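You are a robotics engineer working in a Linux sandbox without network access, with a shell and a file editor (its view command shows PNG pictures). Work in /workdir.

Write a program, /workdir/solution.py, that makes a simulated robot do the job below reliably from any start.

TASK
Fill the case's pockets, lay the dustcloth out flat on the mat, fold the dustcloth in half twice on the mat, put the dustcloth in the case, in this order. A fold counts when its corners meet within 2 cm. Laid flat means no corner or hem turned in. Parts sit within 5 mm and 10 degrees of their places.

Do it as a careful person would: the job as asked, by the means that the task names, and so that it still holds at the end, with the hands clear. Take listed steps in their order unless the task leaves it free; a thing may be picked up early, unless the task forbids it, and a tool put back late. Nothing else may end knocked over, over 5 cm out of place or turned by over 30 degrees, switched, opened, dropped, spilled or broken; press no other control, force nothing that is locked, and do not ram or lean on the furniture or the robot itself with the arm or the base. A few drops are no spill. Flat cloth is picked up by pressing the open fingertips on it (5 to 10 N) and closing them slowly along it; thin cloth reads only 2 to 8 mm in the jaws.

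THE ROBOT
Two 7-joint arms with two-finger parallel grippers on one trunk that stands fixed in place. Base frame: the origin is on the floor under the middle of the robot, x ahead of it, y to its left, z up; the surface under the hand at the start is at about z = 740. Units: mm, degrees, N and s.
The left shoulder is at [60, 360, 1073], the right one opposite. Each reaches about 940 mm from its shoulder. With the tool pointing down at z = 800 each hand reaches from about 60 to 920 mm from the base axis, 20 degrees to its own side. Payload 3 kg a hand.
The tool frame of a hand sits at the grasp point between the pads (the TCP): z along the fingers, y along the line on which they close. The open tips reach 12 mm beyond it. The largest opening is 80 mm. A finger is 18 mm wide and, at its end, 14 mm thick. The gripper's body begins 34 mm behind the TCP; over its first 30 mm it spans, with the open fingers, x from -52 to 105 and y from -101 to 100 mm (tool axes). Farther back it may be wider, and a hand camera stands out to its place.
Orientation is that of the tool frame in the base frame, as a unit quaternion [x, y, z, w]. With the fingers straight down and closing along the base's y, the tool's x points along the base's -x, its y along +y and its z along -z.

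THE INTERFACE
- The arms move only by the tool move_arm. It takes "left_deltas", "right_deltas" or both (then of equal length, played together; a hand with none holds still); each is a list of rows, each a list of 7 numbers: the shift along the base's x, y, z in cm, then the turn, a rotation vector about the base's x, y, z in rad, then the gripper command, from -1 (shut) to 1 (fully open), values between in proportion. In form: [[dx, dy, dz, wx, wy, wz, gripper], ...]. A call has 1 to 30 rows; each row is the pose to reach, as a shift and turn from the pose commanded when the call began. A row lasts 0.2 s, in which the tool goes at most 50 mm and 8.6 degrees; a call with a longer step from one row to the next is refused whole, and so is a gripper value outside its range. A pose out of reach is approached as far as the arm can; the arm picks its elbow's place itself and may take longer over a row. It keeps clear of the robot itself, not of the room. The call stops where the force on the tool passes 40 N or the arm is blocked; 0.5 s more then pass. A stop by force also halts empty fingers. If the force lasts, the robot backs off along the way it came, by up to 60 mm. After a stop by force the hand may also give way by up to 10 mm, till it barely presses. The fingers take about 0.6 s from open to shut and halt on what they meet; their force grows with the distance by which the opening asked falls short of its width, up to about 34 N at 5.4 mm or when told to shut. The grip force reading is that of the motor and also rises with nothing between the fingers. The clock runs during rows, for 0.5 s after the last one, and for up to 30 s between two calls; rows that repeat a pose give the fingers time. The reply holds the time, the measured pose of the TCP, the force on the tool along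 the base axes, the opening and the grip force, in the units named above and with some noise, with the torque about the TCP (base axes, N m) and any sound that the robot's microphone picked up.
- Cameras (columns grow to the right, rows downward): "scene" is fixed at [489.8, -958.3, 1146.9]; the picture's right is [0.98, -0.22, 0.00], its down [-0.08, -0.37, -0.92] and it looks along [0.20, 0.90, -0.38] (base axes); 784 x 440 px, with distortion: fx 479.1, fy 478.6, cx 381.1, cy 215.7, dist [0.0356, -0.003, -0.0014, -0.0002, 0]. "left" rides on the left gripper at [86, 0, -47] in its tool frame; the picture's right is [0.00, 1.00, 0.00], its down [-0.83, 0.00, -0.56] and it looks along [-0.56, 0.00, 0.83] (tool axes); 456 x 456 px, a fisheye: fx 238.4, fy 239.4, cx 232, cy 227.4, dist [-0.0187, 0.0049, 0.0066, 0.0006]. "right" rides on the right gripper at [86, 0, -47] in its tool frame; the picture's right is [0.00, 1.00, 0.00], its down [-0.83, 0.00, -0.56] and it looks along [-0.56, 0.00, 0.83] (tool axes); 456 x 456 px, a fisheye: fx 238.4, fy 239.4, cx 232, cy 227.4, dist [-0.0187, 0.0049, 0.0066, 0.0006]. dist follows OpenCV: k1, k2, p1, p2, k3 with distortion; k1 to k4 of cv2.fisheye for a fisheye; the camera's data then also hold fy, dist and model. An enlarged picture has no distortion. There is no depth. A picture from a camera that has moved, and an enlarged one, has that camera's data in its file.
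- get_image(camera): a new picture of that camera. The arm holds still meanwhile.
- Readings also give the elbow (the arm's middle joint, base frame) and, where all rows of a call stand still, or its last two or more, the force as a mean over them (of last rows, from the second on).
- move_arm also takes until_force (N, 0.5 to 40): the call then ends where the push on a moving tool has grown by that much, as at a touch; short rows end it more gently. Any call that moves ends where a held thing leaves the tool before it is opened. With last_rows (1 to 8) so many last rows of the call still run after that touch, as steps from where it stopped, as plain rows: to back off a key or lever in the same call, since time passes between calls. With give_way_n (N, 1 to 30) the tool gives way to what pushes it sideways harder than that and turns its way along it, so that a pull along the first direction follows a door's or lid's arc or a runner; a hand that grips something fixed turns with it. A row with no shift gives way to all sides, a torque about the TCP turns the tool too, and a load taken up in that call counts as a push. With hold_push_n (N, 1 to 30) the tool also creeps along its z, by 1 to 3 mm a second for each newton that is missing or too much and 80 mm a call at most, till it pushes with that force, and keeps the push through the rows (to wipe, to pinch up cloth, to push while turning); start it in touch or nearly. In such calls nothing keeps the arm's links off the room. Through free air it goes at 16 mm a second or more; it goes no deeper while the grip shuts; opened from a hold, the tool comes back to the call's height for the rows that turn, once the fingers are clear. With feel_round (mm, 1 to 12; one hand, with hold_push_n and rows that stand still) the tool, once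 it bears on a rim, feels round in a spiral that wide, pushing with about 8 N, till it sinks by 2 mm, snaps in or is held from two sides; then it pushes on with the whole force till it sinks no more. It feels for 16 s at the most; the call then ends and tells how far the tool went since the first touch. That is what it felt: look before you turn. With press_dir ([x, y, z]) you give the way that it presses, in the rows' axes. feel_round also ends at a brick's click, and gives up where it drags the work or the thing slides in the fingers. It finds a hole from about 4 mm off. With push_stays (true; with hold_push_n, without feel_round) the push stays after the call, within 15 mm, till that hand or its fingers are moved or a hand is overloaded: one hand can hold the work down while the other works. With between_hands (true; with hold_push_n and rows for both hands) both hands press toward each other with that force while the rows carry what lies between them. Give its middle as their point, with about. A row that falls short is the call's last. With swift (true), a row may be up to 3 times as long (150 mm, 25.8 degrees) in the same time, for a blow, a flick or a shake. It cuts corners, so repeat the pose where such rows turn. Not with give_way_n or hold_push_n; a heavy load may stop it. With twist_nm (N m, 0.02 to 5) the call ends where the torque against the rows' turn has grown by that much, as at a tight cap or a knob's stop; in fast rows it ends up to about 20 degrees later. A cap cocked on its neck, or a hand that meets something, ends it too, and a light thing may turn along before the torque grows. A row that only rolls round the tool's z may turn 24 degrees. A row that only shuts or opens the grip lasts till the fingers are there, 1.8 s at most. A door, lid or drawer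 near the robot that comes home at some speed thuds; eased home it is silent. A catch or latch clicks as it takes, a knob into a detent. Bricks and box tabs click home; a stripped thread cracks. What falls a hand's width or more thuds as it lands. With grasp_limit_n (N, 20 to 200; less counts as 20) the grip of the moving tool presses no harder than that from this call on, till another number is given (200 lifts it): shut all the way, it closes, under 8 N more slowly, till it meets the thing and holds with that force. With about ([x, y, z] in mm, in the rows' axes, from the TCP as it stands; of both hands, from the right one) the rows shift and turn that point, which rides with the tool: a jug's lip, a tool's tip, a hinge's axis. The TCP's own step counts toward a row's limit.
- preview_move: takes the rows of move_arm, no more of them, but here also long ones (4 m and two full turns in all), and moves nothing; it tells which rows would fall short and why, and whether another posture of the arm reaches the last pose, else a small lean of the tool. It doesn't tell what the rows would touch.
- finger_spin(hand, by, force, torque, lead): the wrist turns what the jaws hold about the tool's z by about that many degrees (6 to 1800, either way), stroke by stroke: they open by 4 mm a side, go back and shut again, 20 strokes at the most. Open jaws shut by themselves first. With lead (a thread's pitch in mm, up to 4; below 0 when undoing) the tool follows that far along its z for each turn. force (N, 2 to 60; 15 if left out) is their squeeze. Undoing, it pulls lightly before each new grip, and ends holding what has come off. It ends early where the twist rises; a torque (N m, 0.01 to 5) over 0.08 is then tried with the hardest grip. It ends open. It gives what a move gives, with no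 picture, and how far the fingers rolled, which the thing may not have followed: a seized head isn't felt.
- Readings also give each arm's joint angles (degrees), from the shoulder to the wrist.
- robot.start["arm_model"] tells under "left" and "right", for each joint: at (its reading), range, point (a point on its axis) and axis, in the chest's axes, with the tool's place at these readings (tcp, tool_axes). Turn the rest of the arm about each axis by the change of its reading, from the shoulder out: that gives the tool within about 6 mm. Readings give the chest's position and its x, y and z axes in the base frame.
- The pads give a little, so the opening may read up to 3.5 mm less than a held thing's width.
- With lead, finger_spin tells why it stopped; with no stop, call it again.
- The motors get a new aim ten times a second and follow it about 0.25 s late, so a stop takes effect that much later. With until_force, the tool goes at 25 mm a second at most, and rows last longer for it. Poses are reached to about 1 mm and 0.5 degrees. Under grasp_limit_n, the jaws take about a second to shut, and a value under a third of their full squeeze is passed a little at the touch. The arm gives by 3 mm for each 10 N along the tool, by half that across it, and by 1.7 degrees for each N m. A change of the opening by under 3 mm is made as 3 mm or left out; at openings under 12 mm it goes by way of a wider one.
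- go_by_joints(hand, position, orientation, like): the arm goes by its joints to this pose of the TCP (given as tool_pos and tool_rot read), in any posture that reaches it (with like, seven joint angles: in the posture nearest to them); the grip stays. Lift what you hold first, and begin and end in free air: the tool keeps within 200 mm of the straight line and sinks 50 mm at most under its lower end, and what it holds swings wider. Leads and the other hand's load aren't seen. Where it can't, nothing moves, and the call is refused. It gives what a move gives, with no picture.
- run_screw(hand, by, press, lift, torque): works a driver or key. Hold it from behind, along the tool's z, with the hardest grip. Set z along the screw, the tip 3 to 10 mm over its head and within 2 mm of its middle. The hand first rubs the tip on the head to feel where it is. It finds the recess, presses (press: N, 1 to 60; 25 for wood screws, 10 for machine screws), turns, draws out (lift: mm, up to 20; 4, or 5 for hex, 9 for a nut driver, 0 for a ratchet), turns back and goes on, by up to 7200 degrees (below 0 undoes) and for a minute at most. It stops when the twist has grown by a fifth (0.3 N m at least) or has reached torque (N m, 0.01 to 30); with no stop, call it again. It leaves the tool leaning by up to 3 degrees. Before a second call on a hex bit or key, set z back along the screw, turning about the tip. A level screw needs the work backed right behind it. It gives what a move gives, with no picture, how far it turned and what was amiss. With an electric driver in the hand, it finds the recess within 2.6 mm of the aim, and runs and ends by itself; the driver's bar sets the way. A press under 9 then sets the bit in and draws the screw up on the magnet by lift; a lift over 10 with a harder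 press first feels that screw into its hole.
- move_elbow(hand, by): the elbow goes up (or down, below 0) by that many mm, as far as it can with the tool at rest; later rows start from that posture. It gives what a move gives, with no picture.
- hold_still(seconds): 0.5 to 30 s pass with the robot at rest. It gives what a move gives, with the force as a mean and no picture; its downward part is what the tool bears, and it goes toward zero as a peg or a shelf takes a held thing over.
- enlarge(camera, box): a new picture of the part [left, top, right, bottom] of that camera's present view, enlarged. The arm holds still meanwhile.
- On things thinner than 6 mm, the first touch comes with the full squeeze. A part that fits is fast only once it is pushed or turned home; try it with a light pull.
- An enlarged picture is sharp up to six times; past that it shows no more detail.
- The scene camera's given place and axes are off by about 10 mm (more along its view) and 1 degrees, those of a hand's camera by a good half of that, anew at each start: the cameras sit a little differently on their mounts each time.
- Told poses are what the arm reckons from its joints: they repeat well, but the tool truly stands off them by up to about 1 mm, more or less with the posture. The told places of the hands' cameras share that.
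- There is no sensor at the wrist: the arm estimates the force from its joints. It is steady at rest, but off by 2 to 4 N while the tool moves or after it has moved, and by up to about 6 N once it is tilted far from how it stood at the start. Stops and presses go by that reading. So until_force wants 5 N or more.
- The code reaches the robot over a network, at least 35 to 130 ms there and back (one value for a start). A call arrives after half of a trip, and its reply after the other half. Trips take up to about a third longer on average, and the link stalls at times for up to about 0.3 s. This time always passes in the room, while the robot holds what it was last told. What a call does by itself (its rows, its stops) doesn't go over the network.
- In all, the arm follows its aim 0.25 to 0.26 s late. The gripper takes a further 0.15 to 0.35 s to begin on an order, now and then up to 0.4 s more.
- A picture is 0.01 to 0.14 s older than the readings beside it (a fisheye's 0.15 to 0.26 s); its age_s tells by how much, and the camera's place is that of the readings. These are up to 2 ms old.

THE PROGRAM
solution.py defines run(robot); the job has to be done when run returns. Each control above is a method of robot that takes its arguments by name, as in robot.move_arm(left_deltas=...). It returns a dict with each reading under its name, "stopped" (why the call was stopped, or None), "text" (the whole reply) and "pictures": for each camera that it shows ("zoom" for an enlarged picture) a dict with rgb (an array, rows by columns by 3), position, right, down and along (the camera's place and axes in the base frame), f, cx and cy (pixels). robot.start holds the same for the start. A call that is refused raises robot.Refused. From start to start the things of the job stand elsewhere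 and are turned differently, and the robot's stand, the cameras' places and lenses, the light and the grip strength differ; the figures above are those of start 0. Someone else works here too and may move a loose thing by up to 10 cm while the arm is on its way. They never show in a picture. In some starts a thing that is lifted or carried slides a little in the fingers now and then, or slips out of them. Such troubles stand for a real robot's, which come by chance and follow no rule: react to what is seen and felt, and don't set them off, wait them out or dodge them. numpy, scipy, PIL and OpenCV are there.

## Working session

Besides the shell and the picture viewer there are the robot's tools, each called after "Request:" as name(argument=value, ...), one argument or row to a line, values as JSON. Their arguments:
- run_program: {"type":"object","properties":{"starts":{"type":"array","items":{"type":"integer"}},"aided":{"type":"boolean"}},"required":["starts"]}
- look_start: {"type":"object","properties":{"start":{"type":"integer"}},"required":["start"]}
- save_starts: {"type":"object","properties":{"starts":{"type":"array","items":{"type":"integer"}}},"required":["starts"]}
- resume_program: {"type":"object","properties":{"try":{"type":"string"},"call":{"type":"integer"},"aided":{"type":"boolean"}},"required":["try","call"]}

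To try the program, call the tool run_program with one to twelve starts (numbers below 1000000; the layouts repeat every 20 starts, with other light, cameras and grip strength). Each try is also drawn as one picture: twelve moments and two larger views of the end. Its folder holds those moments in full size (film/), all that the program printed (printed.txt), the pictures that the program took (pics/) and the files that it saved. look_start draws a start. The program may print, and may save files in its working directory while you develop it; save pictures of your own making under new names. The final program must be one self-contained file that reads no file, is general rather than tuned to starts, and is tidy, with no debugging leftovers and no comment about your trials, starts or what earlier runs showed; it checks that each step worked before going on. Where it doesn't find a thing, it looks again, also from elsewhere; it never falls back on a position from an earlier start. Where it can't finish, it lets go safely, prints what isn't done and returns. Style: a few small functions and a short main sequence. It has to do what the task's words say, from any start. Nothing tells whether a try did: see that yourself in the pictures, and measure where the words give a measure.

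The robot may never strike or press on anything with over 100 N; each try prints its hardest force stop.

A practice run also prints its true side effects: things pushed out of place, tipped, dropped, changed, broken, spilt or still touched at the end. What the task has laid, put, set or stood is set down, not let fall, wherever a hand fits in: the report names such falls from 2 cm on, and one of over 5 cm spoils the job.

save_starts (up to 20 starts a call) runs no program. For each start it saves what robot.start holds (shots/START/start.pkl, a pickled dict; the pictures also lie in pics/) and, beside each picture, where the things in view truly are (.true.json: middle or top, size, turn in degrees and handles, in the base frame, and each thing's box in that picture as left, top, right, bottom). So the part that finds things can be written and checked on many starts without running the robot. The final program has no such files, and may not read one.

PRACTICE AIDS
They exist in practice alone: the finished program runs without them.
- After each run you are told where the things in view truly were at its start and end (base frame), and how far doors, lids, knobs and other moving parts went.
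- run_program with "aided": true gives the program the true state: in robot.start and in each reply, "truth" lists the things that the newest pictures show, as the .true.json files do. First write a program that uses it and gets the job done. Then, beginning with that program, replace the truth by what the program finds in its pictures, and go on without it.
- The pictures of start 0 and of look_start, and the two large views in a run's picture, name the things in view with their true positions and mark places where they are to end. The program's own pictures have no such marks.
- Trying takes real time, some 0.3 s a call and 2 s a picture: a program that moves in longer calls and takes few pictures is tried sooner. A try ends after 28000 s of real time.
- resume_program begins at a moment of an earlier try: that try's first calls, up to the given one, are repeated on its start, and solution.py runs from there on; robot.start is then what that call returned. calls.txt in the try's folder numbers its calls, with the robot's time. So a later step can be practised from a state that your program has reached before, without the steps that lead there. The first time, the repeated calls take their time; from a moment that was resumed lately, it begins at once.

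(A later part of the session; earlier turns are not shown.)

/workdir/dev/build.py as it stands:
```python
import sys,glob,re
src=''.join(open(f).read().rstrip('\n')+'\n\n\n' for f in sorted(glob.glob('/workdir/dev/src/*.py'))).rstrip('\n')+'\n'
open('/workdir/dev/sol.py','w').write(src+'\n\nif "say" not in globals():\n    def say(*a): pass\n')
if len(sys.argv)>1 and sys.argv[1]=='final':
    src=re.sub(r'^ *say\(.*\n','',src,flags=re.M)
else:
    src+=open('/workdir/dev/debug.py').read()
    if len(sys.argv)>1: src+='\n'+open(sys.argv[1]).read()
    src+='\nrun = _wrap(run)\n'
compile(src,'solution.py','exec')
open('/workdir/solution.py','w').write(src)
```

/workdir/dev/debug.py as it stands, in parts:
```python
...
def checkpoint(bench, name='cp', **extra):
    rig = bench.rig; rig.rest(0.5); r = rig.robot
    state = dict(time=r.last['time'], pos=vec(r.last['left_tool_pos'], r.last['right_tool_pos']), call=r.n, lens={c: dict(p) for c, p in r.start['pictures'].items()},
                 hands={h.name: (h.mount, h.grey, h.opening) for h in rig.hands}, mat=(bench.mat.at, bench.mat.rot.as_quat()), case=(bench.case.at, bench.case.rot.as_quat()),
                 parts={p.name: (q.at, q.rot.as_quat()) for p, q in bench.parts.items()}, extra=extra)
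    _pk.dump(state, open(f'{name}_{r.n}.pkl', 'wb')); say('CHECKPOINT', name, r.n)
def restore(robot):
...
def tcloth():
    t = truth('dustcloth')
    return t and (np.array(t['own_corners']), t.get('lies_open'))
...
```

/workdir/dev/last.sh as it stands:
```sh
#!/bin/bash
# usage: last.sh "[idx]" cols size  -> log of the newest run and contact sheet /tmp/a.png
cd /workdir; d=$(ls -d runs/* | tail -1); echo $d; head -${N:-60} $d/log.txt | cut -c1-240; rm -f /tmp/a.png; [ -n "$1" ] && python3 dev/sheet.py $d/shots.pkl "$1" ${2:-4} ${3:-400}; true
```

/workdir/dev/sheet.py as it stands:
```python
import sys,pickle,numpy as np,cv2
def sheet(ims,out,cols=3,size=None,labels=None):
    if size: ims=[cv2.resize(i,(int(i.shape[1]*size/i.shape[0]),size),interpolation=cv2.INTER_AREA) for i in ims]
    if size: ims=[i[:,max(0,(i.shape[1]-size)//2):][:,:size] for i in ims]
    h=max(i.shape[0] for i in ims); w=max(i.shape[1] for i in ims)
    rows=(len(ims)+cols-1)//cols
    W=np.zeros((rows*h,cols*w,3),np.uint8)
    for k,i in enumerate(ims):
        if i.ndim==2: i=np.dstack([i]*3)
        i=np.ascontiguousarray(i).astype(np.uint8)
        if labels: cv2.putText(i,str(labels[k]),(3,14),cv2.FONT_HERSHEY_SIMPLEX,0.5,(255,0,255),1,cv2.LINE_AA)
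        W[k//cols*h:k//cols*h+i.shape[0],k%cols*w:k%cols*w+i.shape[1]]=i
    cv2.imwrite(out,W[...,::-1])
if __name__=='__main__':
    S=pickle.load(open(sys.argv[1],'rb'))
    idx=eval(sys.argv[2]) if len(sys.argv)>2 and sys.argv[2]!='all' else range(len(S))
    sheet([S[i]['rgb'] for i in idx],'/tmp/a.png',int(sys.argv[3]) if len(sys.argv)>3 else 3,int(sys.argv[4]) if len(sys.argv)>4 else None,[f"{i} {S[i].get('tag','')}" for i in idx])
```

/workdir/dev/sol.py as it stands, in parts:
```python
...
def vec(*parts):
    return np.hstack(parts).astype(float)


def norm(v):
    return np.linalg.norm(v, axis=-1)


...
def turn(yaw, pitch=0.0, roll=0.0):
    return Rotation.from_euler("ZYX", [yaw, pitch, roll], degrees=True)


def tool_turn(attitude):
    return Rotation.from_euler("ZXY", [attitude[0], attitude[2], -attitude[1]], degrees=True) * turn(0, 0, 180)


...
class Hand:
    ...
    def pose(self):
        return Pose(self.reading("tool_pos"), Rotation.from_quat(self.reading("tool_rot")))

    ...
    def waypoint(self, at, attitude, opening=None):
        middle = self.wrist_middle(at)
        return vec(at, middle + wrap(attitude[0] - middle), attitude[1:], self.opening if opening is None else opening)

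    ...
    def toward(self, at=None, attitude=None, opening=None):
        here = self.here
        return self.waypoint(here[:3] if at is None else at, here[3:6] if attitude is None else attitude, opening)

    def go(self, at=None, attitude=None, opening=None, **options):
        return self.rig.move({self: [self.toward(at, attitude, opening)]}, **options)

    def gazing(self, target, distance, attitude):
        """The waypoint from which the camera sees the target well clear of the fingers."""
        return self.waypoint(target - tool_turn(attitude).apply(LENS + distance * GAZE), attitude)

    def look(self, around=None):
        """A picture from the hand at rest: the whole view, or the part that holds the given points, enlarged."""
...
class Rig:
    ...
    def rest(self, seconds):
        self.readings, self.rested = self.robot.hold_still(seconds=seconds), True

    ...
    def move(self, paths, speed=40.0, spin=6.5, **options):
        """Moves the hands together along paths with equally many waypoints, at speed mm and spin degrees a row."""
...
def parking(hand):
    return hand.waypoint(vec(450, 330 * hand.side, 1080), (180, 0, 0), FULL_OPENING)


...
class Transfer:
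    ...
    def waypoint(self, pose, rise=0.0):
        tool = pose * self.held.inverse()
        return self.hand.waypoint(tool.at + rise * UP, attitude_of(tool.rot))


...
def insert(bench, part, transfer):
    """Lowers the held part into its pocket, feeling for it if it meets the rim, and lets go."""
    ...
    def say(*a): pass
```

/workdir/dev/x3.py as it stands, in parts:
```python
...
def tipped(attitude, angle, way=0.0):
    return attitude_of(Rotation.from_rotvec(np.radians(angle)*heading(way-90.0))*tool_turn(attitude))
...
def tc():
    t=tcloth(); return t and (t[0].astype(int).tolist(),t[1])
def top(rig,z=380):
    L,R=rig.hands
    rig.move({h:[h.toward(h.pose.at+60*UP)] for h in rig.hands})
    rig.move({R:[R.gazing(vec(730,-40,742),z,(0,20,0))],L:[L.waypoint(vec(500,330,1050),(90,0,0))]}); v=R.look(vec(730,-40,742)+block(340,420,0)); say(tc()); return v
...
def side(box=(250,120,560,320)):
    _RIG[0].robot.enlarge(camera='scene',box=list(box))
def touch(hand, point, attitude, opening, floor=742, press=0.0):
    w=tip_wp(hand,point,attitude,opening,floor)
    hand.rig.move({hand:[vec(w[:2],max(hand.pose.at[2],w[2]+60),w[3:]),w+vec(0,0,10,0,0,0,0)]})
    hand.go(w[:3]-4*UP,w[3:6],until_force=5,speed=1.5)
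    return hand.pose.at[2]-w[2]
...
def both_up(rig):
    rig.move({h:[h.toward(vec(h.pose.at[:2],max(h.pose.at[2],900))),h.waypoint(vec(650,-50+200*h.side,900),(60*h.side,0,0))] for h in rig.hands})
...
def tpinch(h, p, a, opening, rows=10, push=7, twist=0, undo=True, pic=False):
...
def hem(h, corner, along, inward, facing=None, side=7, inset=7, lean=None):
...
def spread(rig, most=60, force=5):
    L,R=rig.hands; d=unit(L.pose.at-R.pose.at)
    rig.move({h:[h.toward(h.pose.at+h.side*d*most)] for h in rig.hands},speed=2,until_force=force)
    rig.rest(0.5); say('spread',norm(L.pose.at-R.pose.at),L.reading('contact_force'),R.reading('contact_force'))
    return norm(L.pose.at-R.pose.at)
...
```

View /tmp/a.png

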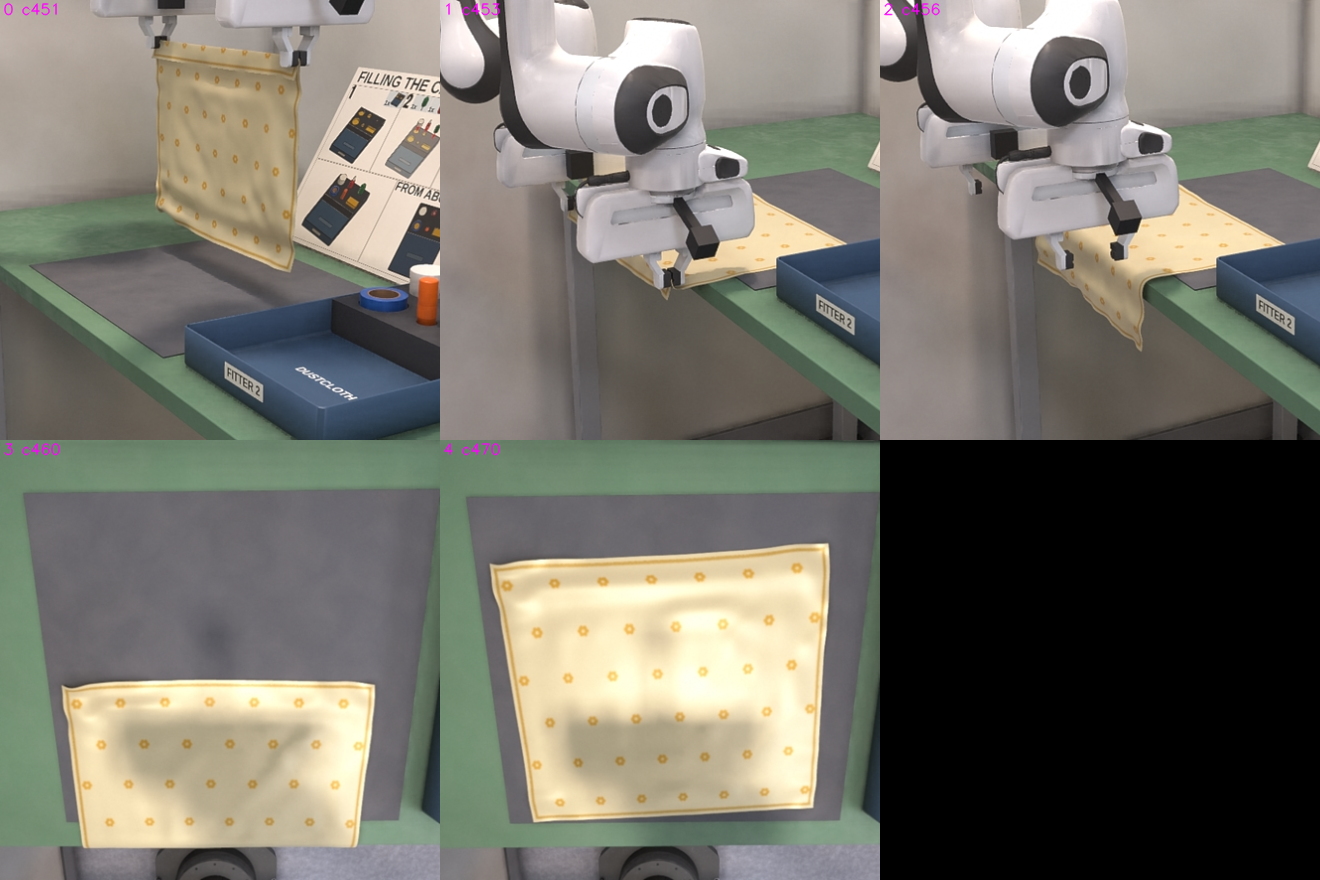

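```bash
cd /workdir
cat dev/xp.py > dev/x3.py; cat >> dev/x3.py <<'E'
VERBOSE=100
def gaps():
    c=tcloth()[0]; return [round(float(norm(c[i]-c[j]))) for i,j in ((0,3),(1,2),(0,1),(2,3),(0,2),(1,3))]
def run(robot):
    bench=restore(robot); rig=bench.rig; L,R=rig.hands
    both_up(rig); c=tcloth()[0]
    hem(L,(c[0]+c[3])/2,2.3,-87.7,lean=0,inset=12,side=-22); hem(R,(c[1]+c[2])/2,2.3,92.3,lean=6,inset=12,side=-22)
    L.look(); R.look()
    Y={L:-35+160,R:-35-160}; A={h:(90*h.side,0,0) for h in rig.hands}
    rig.move({h:[h.toward(vec(h.pose.at[:2],910)),h.toward(vec(790,Y[h],915),A[h])] for h in rig.hands},speed=12)
    s=spread(rig); Y={h:-35+h.side*(s/2-2) for h in rig.hands}
    rig.rest(1.0); side((290,110,550,370)); say(tc(),gaps())
    checkpoint(bench,'cpx')
    rig.move({h:[h.waypoint(vec(775,Y[h],885),A[h]),h.waypoint(vec(670,Y[h],785),tipped(A[h],20)),h.waypoint(vec(625,Y[h],765),tipped(A[h],28))] for h in rig.hands},speed=12)
    side((250,110,510,370)); say(tc(),gaps()); L.look()
    rig.move({h:[h.toward(opening=20)]*3+[h.toward(h.pose.at+[-25,0,15],opening=20)] for h in rig.hands},speed=6)
    top(rig); say(gaps())
    checkpoint(bench,'cpx')
    both_up(rig); rig.move({L:[parking(L)]}); c=tcloth()[0]
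    m=vec(c.mean(0)[0]-73,c.mean(0)[1],744)
    rig.move({R:[R.waypoint(vec(m[:2],800),(0,0,0),44)]})
    for op in (44,52):
        if tpinch(R,m,(0,0,0),op,op//4,9,undo=False): break
    R.look(); R.go(vec(R.pose.at[:2],850),speed=8); side((290,110,550,370)); R.go(vec(R.pose.at[:2],945),speed=8); rig.rest(1.); side((290,110,550,370)); say(tc(),gaps())
    rig.move({L:[L.gazing(R.pose.at-[0,0,90],260,(-30,55,0))]}); L.look()
    checkpoint(bench,'cpx')
E
python3 dev/build.py dev/x3.py
```

```text
(no output)
```

Request:
resume_program(
  try="036_start4",
  call=471,
  aided=true,
)

```text
start 4: the program ran to its end; ended at 917 s after 54 calls; force stops 0; side effects: dust cloth is still touched; picture: runs/037_start4/film.png
truly, at the start (base frame, mm): grease pot middle [625.0, 47.0, 763.0], turned 94.0 degrees; thread lock bottle middle [718.0, 119.0, 782.0], turned 86.0 degrees; tape roll middle [808.0, -160.0, 754.0], turned -58.0 degrees; wax stick middle [802.0, 55.0, 773.0], turned -166.0 degrees; bit box middle [664.0, -173.0, 756.0], turned 96.0 degrees; short screwdriver middle [761.0, -34.0, 756.0], turned -142.0 degrees; dustcloth middle [804.0, 258.0, 764.0], its own corners [[733.0, 298.0, 741.0], [778.0, 188.0, 740.0], [819.0, 167.0, 741.0], [877.0, 369.0, 743.0]], 24% lying open; mat top [745.0, -50.0, 742.0], turned -90.0 degrees; case top [676.0, -410.0, 744.0], turned -90.0 degrees
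truly, at the end (base frame, mm): grease pot middle [888.0, -325.0, 793.0], turned 45.0 degrees; thread lock bottle middle [894.0, -399.0, 812.0], turned 52.0 degrees; tape roll middle [814.0, -332.0, 784.0], turned -87.0 degrees; wax stick middle [814.0, -404.0, 803.0], turned 169.0 degrees; bit box middle [812.0, -482.0, 786.0], turned 90.0 degrees; short screwdriver middle [891.0, -480.0, 794.0], turned 135.0 degrees; dustcloth middle [689.0, -36.0, 823.0], its own corners [[682.0, 83.0, 743.0], [733.0, -160.0, 743.0], [737.0, -43.0, 768.0], [746.0, -24.0, 767.0]], 19% lying open; mat top [745.0, -50.0, 742.0], turned -90.0 degrees; case top [676.0, -410.0, 744.0], turned -90.0 degrees; leaflet middle [1067.0, -87.0, 873.0], turned -91.0 degrees; blue kit case middle [750.0, -410.0, 763.0], turned -90.0 degrees
```

```bash
cd /workdir; dev/last.sh all 4 400
```

```text
runs/037_start4
restored /workdir/runs/036_start4/cpx_471.pkl 0.4358898943540915
[477 t823.9] pinch left [715. 122.] [92.3  0.   0. ] open 44 rows 11 push 9 twist 0 f 8.1 8.3 z 1.1 dt 8.4 WIDTH 0.0 0.0
[482 t838.4] pinch left [719.  122.2] [92.3  0.   0. ] open 52 rows 13 push 10 twist 0 f 3.6 9.6 z 1.0 dt 10.9 WIDTH 3.3 2.0
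[487 t849.2] pinch right [ 730.7 -208.5] [272.3   6.    0. ] open 44 rows 11 push 9 twist 0 f 4.0 9.4 z 1.1 dt 5.5 WIDTH 2.0 2.0
[493 t858.0] spread 337.2 [ 0.1 -2.2 -0.4] [-0.1  1.6  0.1]
[495 t859.6] ([[788, 145, 773], [786, -203, 770], [796, -205, 772], [799, 141, 774]], 0.07) [12, 10, 348, 346, 350, 344]
[496 t860.7] CHECKPOINT cpx 496
[498 t865.6] ([[759, 147, 743], [762, -206, 743], [760, -207, 750], [756, 143, 751]], 0.48) [9, 7, 353, 350, 354, 349]
[505 t876.7] ([[759, 147, 743], [762, -206, 743], [759, -207, 750], [756, 143, 751]], 0.51)
[505 t876.7] [9, 8, 353, 350, 354, 349]
[506 t877.9] CHECKPOINT cpx 506
[513 t897.9] pinch right [686.  -30.8] [0. 0. 0.] open 44 rows 11 push 9 twist 0 f 4.8 9.3 z 1.7 dt 7.4 WIDTH 1.7 1.7
[520 t906.4] ([[682, 83, 743], [733, -160, 743], [737, -43, 768], [746, -25, 767]], 0.19) [128, 120, 248, 20, 140, 138]
[525 t917.2] CHECKPOINT cpx 525
real 166 cpu 2
```

View /tmp/a.png

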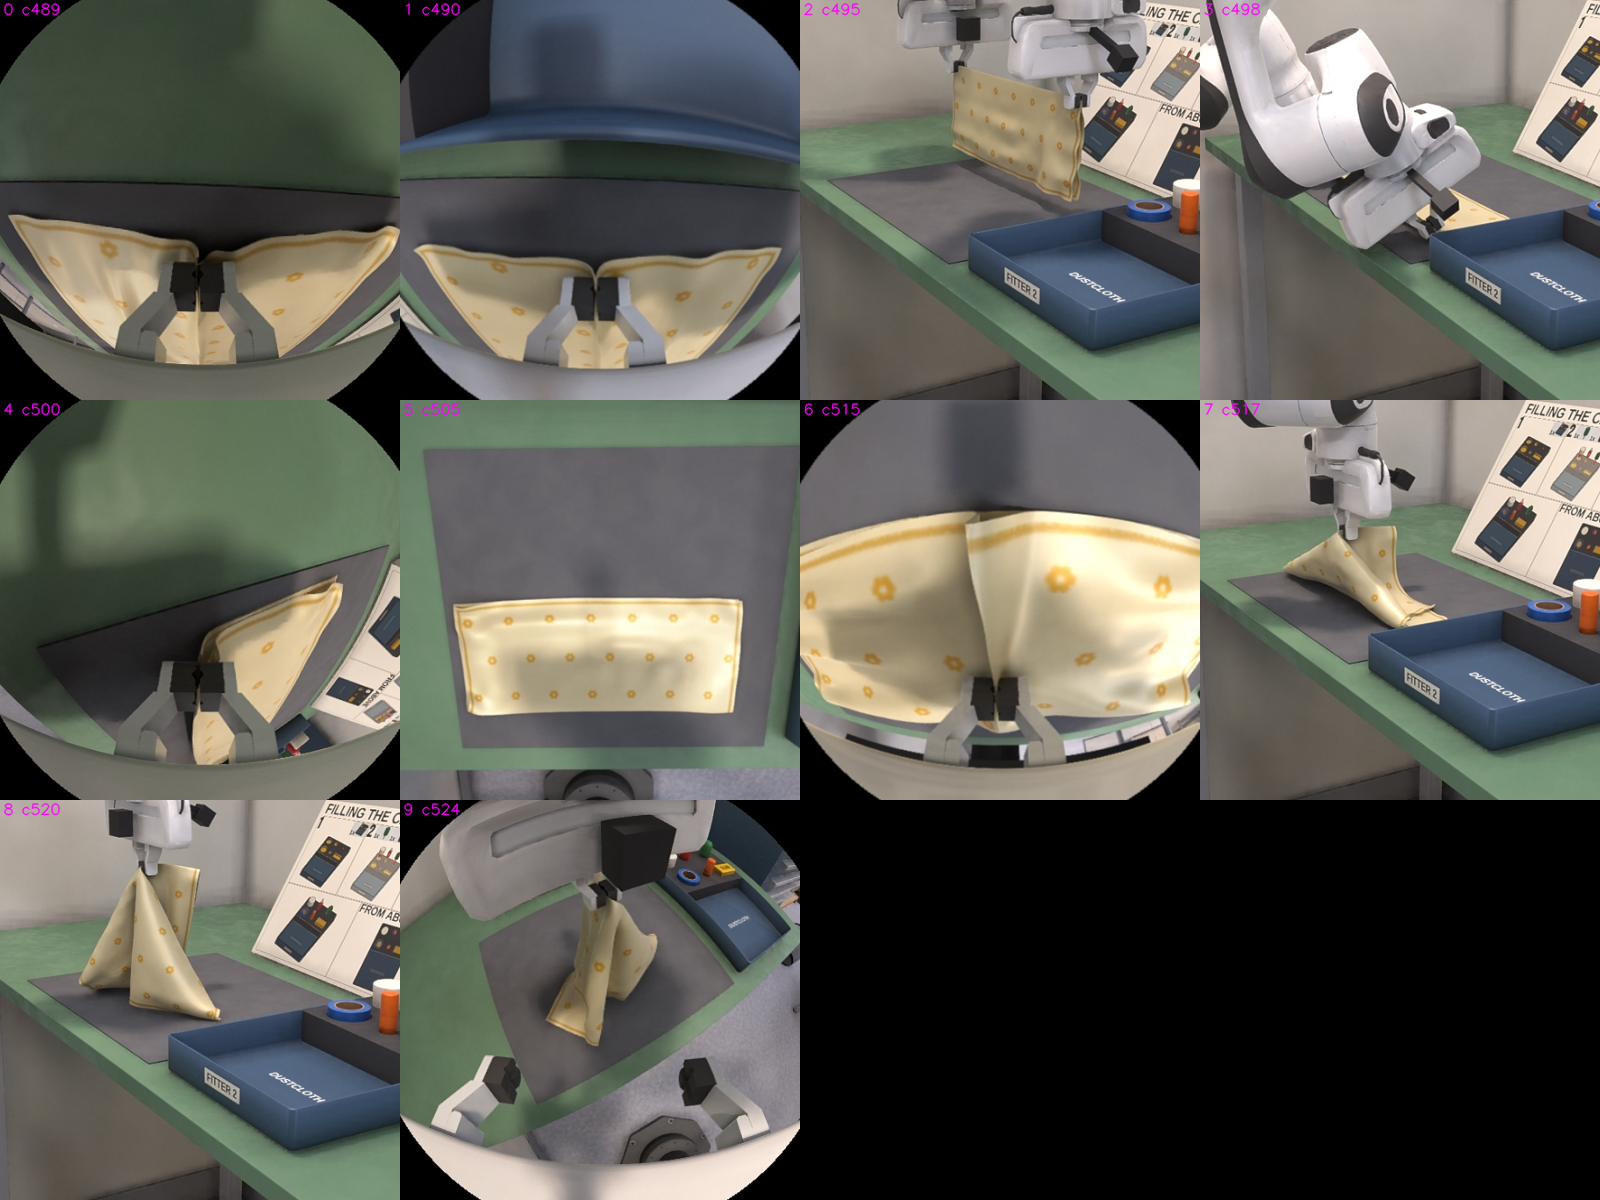

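```bash
cd /workdir
cat >> dev/xp.py <<'E'
def gaps():
    c=tcloth()[0]; return [round(float(norm(c[i]-c[j]))) for i,j in ((0,3),(1,2),(0,1),(2,3),(0,2),(1,3))]
def variant():
    import os
    for k in range(50):
        try: os.mkdir(f'/tmp/var/{k}'); return k
        except FileExistsError: pass
E
cat dev/xp.py > dev/x3.py; cat >> dev/x3.py <<'E'
VERBOSE=100
def run(robot):
    v=variant()
    bench=restore(robot); rig=bench.rig; L,R=rig.hands
    x,op,push=((686,78,15),(628,50,10),(660,74,12))[v]
    rig.move({L:[parking(L)],R:[R.waypoint(vec(x,-30,810),(0,0,0),op)]}); c=tcloth()[0]
    m=vec(x,c.mean(0)[1],744)
    for k in range(2):
        if tpinch(R,m,(0,0,0),op,op//5,push,undo=False): break
    R.look(); R.go(vec(R.pose.at[:2],850),speed=8); side((290,110,550,370)); R.go(vec(R.pose.at[:2],960),speed=8); rig.rest(1.); side((290,110,550,370)); say(tc(),gaps())
    checkpoint(bench,'cpx')
E
python3 dev/build.py dev/x3.py; rm -rf /tmp/var; mkdir /tmp/var
```

```text
(no output)
```

Request:
resume_program(
  try="037_start4",
  call=506,
  aided=true,
)

```text
start 4: the program ran to its end; ended at 908 s after 13 calls; force stops 0; side effects: dust cloth is still touched; picture: runs/038_start4/film.png
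truly, at the start (base frame, mm): grease pot middle [625.0, 47.0, 763.0], turned 94.0 degrees; thread lock bottle middle [718.0, 119.0, 782.0], turned 86.0 degrees; tape roll middle [808.0, -160.0, 754.0], turned -58.0 degrees; wax stick middle [802.0, 55.0, 773.0], turned -166.0 degrees; bit box middle [664.0, -173.0, 756.0], turned 96.0 degrees; short screwdriver middle [761.0, -34.0, 756.0], turned -142.0 degrees; dustcloth middle [804.0, 258.0, 764.0], its own corners [[733.0, 298.0, 741.0], [778.0, 188.0, 740.0], [819.0, 167.0, 741.0], [877.0, 369.0, 743.0]], 24% lying open; mat top [745.0, -50.0, 742.0], turned -90.0 degrees; case top [676.0, -410.0, 744.0], turned -90.0 degrees
truly, at the end (base frame, mm): grease pot middle [888.0, -325.0, 793.0], turned 45.0 degrees; thread lock bottle middle [894.0, -399.0, 812.0], turned 52.0 degrees; tape roll middle [814.0, -332.0, 784.0], turned -87.0 degrees; wax stick middle [814.0, -404.0, 803.0], turned 169.0 degrees; bit box middle [812.0, -482.0, 786.0], turned 90.0 degrees; short screwdriver middle [891.0, -480.0, 794.0], turned 135.0 degrees; dustcloth middle [685.0, -29.0, 847.0], its own corners [[682.0, 48.0, 743.0], [672.0, -100.0, 743.0], [748.0, -44.0, 800.0], [739.0, -6.0, 797.0]], 11% lying open; mat top [745.0, -50.0, 742.0], turned -90.0 degrees; case top [676.0, -410.0, 744.0], turned -90.0 degrees; leaflet middle [1067.0, -87.0, 873.0], turned -91.0 degrees
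```

Request:
resume_program(
  try="037_start4",
  call=506,
  aided=true,
)

```text
start 4: the program ran to its end; ended at 906 s after 13 calls; force stops 0; side effects: dust cloth is still touched; picture: runs/039_start4/film.png
truly, at the start (base frame, mm): grease pot middle [625.0, 47.0, 763.0], turned 94.0 degrees; thread lock bottle middle [718.0, 119.0, 782.0], turned 86.0 degrees; tape roll middle [808.0, -160.0, 754.0], turned -58.0 degrees; wax stick middle [802.0, 55.0, 773.0], turned -166.0 degrees; bit box middle [664.0, -173.0, 756.0], turned 96.0 degrees; short screwdriver middle [761.0, -34.0, 756.0], turned -142.0 degrees; dustcloth middle [804.0, 258.0, 764.0], its own corners [[733.0, 298.0, 741.0], [778.0, 188.0, 740.0], [819.0, 167.0, 741.0], [877.0, 369.0, 743.0]], 24% lying open; mat top [745.0, -50.0, 742.0], turned -90.0 degrees; case top [676.0, -410.0, 744.0], turned -90.0 degrees
truly, at the end (base frame, mm): grease pot middle [888.0, -325.0, 793.0], turned 45.0 degrees; thread lock bottle middle [894.0, -399.0, 812.0], turned 52.0 degrees; tape roll middle [814.0, -332.0, 784.0], turned -87.0 degrees; wax stick middle [814.0, -404.0, 803.0], turned 169.0 degrees; bit box middle [812.0, -482.0, 786.0], turned 90.0 degrees; short screwdriver middle [891.0, -480.0, 794.0], turned 135.0 degrees; dustcloth middle [643.0, -30.0, 849.0], its own corners [[663.0, 44.0, 743.0], [637.0, -59.0, 743.0], [621.0, -38.0, 775.0], [681.0, 19.0, 775.0]], 13% lying open; mat top [745.0, -50.0, 742.0], turned -90.0 degrees; case top [676.0, -410.0, 744.0], turned -90.0 degrees
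```

Request:
resume_program(
  try="037_start4",
  call=506,
  aided=true,
)

```text
start 4: the program ran to its end; ended at 904 s after 13 calls; force stops 0; side effects: dust cloth is still touched; picture: runs/040_start4/film.png
truly, at the start (base frame, mm): grease pot middle [625.0, 47.0, 763.0], turned 94.0 degrees; thread lock bottle middle [718.0, 119.0, 782.0], turned 86.0 degrees; tape roll middle [808.0, -160.0, 754.0], turned -58.0 degrees; wax stick middle [802.0, 55.0, 773.0], turned -166.0 degrees; bit box middle [664.0, -173.0, 756.0], turned 96.0 degrees; short screwdriver middle [761.0, -34.0, 756.0], turned -142.0 degrees; dustcloth middle [804.0, 258.0, 764.0], its own corners [[733.0, 298.0, 741.0], [778.0, 188.0, 740.0], [819.0, 167.0, 741.0], [877.0, 369.0, 743.0]], 24% lying open; mat top [745.0, -50.0, 742.0], turned -90.0 degrees; case top [676.0, -410.0, 744.0], turned -90.0 degrees
truly, at the end (base frame, mm): grease pot middle [888.0, -325.0, 793.0], turned 45.0 degrees; thread lock bottle middle [894.0, -399.0, 812.0], turned 52.0 degrees; tape roll middle [814.0, -332.0, 784.0], turned -87.0 degrees; wax stick middle [814.0, -404.0, 803.0], turned 169.0 degrees; bit box middle [812.0, -482.0, 786.0], turned 90.0 degrees; short screwdriver middle [891.0, -480.0, 794.0], turned 135.0 degrees; dustcloth middle [671.0, -30.0, 859.0], its own corners [[662.0, 22.0, 743.0], [654.0, -55.0, 743.0], [729.0, -57.0, 791.0], [721.0, -14.0, 788.0]], 10% lying open; mat top [745.0, -50.0, 742.0], turned -90.0 degrees; case top [676.0, -410.0, 744.0], turned -90.0 degrees; leaflet middle [1067.0, -87.0, 873.0], turned -91.0 degrees
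```

```bash
cd /workdir; cat > dev/multi.py <<'E'
import sys,pickle,glob,os; sys.path.insert(0,'/workdir/dev')
from sheet import sheet
os.system('rm -f /tmp/a.png')
ims=[];lab=[]
for d in sorted(glob.glob('/workdir/runs/*'))[-int(sys.argv[1]):]:
    print(d); os.system(f'head -40 {d}/log.txt | cut -c1-220')
    S=pickle.load(open(d+'/shots.pkl','rb'))
    for i in (eval(sys.argv[2]) if sys.argv[2]!='all' else range(len(S))):
        if -len(S)<=i<len(S): ims.append(S[i]['rgb']); lab.append(d[14:]+' '+S[i]['tag'])
sheet(ims,'/tmp/a.png',int(sys.argv[3]),int(sys.argv[4]),lab)
E
python3 dev/multi.py 3 all 3 380
```

```text
restored /workdir/runs/037_start4/cpx_506.pkl 0.5099019513593304
[511 t897.0] pinch right [686.  -30.8] [0. 0. 0.] open 78 rows 15 push 15 twist 0 f 4.5 15.2 z 1.4 dt 13.2 WIDTH 2.6 2.3
[518 t906.4] ([[682, 48, 743], [672, -100, 743], [748, -46, 800], [739, -6, 797]], 0.11) [95, 109, 148, 41, 128, 127]
[519 t907.5] CHECKPOINT cpx 519
real 52 cpu 1
restored /workdir/runs/037_start4/cpx_506.pkl 0.5099019513593304
[511 t896.1] pinch right [628.  -30.8] [0. 0. 0.] open 50 rows 10 push 10 twist 0 f 4.6 9.9 z 1.4 dt 11.8 WIDTH 7.9 1.7
[518 t905.0] ([[663, 44, 743], [637, -59, 743], [621, -38, 775], [681, 19, 775]], 0.13) [44, 41, 106, 83, 98, 95]
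[519 t906.2] CHECKPOINT cpx 519
real 58 cpu 1
restored /workdir/runs/037_start4/cpx_506.pkl 0.5099019513593304
[511 t893.9] pinch right [660.  -30.8] [0. 0. 0.] open 74 rows 14 push 12 twist 0 f 6.9 10.0 z 1.3 dt 10.1 WIDTH 2.0 2.0
[518 t902.9] ([[662, 22, 743], [654, -55, 743], [728, -58, 792], [721, -15, 788]], 0.1) [83, 89, 77, 44, 115, 90]
[519 t904.0] CHECKPOINT cpx 519
real 52 cpu 1
/workdir/runs/038_start4
/workdir/runs/039_start4
/workdir/runs/040_start4
```

View /tmp/a.png

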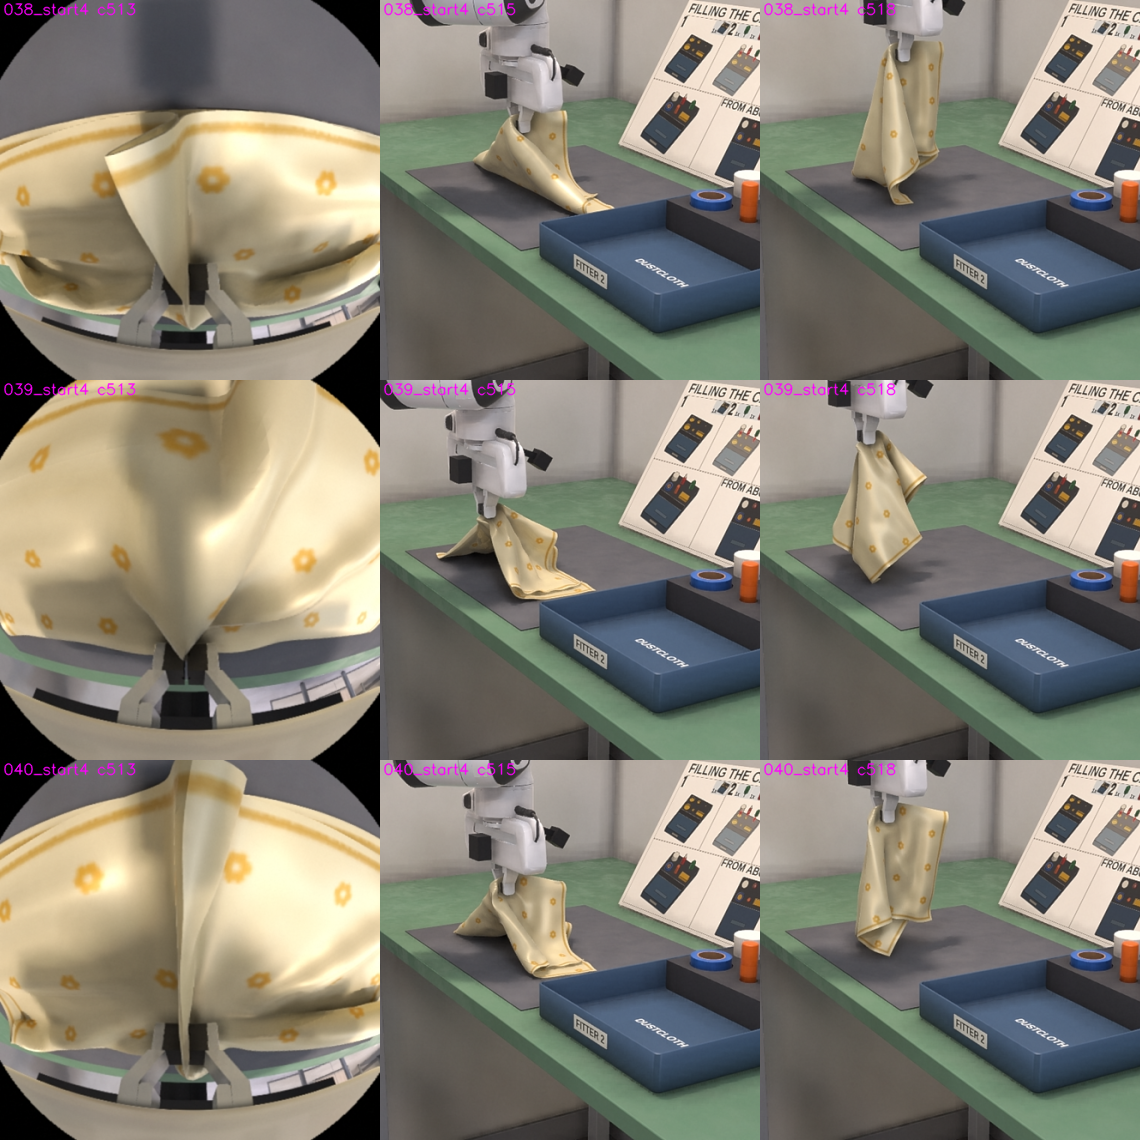

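```bash
cd /workdir
cat dev/xp.py > dev/x3.py; cat >> dev/x3.py <<'E'
VERBOSE=100
def run(robot):
    bench=restore(robot); rig=bench.rig; L,R=rig.hands
    rig.move({L:[parking(L)]}); c=tcloth()[0]
    y=c.mean(0)[1]
    say(touch(R,vec(640,y,743),(-90,0,0),80))
    p0=R.pose.at; centre=vec(687,y,p0[2])
    path=[R.waypoint(centre+vec(48,-20,0)*k/9+turn(10*k).apply(p0-centre),(-90+10*k,0,0)) for k in range(1,10)]
    rig.move({R:path},speed=8,spin=3,hold_push_n=4,press_dir=[0,0,-1]); say(tc(),gaps()); side((250,110,510,370))
    rig.move({R:[R.toward(R.pose.at+[-68,0,0])]},speed=8,hold_push_n=4,press_dir=[0,0,-1]); say(tc(),gaps())
    top(rig); side((200,110,460,370))
    rig.move({L:[parking(L)],R:[R.waypoint(vec(520,-100,950),(-90,0,0))]})
    checkpoint(bench,'cpx')
    for f in (-90,90):
      for ang in (65,80):
        a=tipped((f,0,0),ang); w=R.waypoint(vec(510,-50,720),a)
        r=robot.preview_move(right_deltas=[vec((w[:3]-R.pose.at)/10,(tool_turn(a)*R.pose.rot.inv()).as_rotvec(),1).tolist()])
        say(f,ang,a,r['text'][:300])
E
python3 dev/build.py dev/x3.py
```

```text
(no output)
```

Request:
resume_program(
  try="037_start4",
  call=506,
  aided=true,
)

```text
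start 4: the program ran to its end; ended at 910 s after 18 calls; force stops 0; side effects: none; picture: runs/041_start4/film.png
truly, at the start (base frame, mm): grease pot middle [625.0, 47.0, 763.0], turned 94.0 degrees; thread lock bottle middle [718.0, 119.0, 782.0], turned 86.0 degrees; tape roll middle [808.0, -160.0, 754.0], turned -58.0 degrees; wax stick middle [802.0, 55.0, 773.0], turned -166.0 degrees; bit box middle [664.0, -173.0, 756.0], turned 96.0 degrees; short screwdriver middle [761.0, -34.0, 756.0], turned -142.0 degrees; dustcloth middle [804.0, 258.0, 764.0], its own corners [[733.0, 298.0, 741.0], [778.0, 188.0, 740.0], [819.0, 167.0, 741.0], [877.0, 369.0, 743.0]], 24% lying open; mat top [745.0, -50.0, 742.0], turned -90.0 degrees; case top [676.0, -410.0, 744.0], turned -90.0 degrees
truly, at the end (base frame, mm): grease pot middle [888.0, -325.0, 793.0], turned 45.0 degrees; thread lock bottle middle [894.0, -399.0, 812.0], turned 52.0 degrees; tape roll middle [814.0, -332.0, 784.0], turned -87.0 degrees; wax stick middle [814.0, -404.0, 803.0], turned 169.0 degrees; bit box middle [812.0, -482.0, 786.0], turned 90.0 degrees; short screwdriver middle [891.0, -480.0, 794.0], turned 135.0 degrees; dustcloth middle [692.0, -45.0, 750.0], its own corners [[742.0, 125.0, 743.0], [784.0, -184.0, 744.0], [810.0, -136.0, 752.0], [738.0, 77.0, 744.0]], 39% lying open; mat top [745.0, -50.0, 742.0], turned -90.0 degrees; case top [676.0, -410.0, 744.0], turned -90.0 degrees
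```

```bash
cd /workdir; dev/last.sh all 3 440
```

```text
runs/041_start4
restored /workdir/runs/037_start4/cpx_506.pkl 0.5099019513593304
[509 t889.1] 1.3
[511 t897.4] ([[740, 141, 743], [778, -202, 743], [815, -171, 749], [735, 109, 745]], 0.31) [32, 49, 345, 291, 321, 314]
[513 t899.9] ([[741, 125, 743], [784, -185, 744], [810, -136, 753], [738, 78, 744]], 0.38) [47, 56, 313, 226, 270, 267]
[517 t905.3] ([[742, 125, 743], [784, -184, 744], [810, -136, 752], [738, 77, 744]], 0.39)
[520 t910.2] CHECKPOINT cpx 520
[521 t910.2] -90 65 [-90.   0.  65.] every row is in reach
[522 t910.2] -90 80 [-90.  -0.  80.] every row is in reach
[523 t910.2] 90 65 [ 90.   0. -65.] every row is in reach
[524 t910.2] 90 80 [ 90.   0. -80.] every row is in reach
real 48 cpu 1
```

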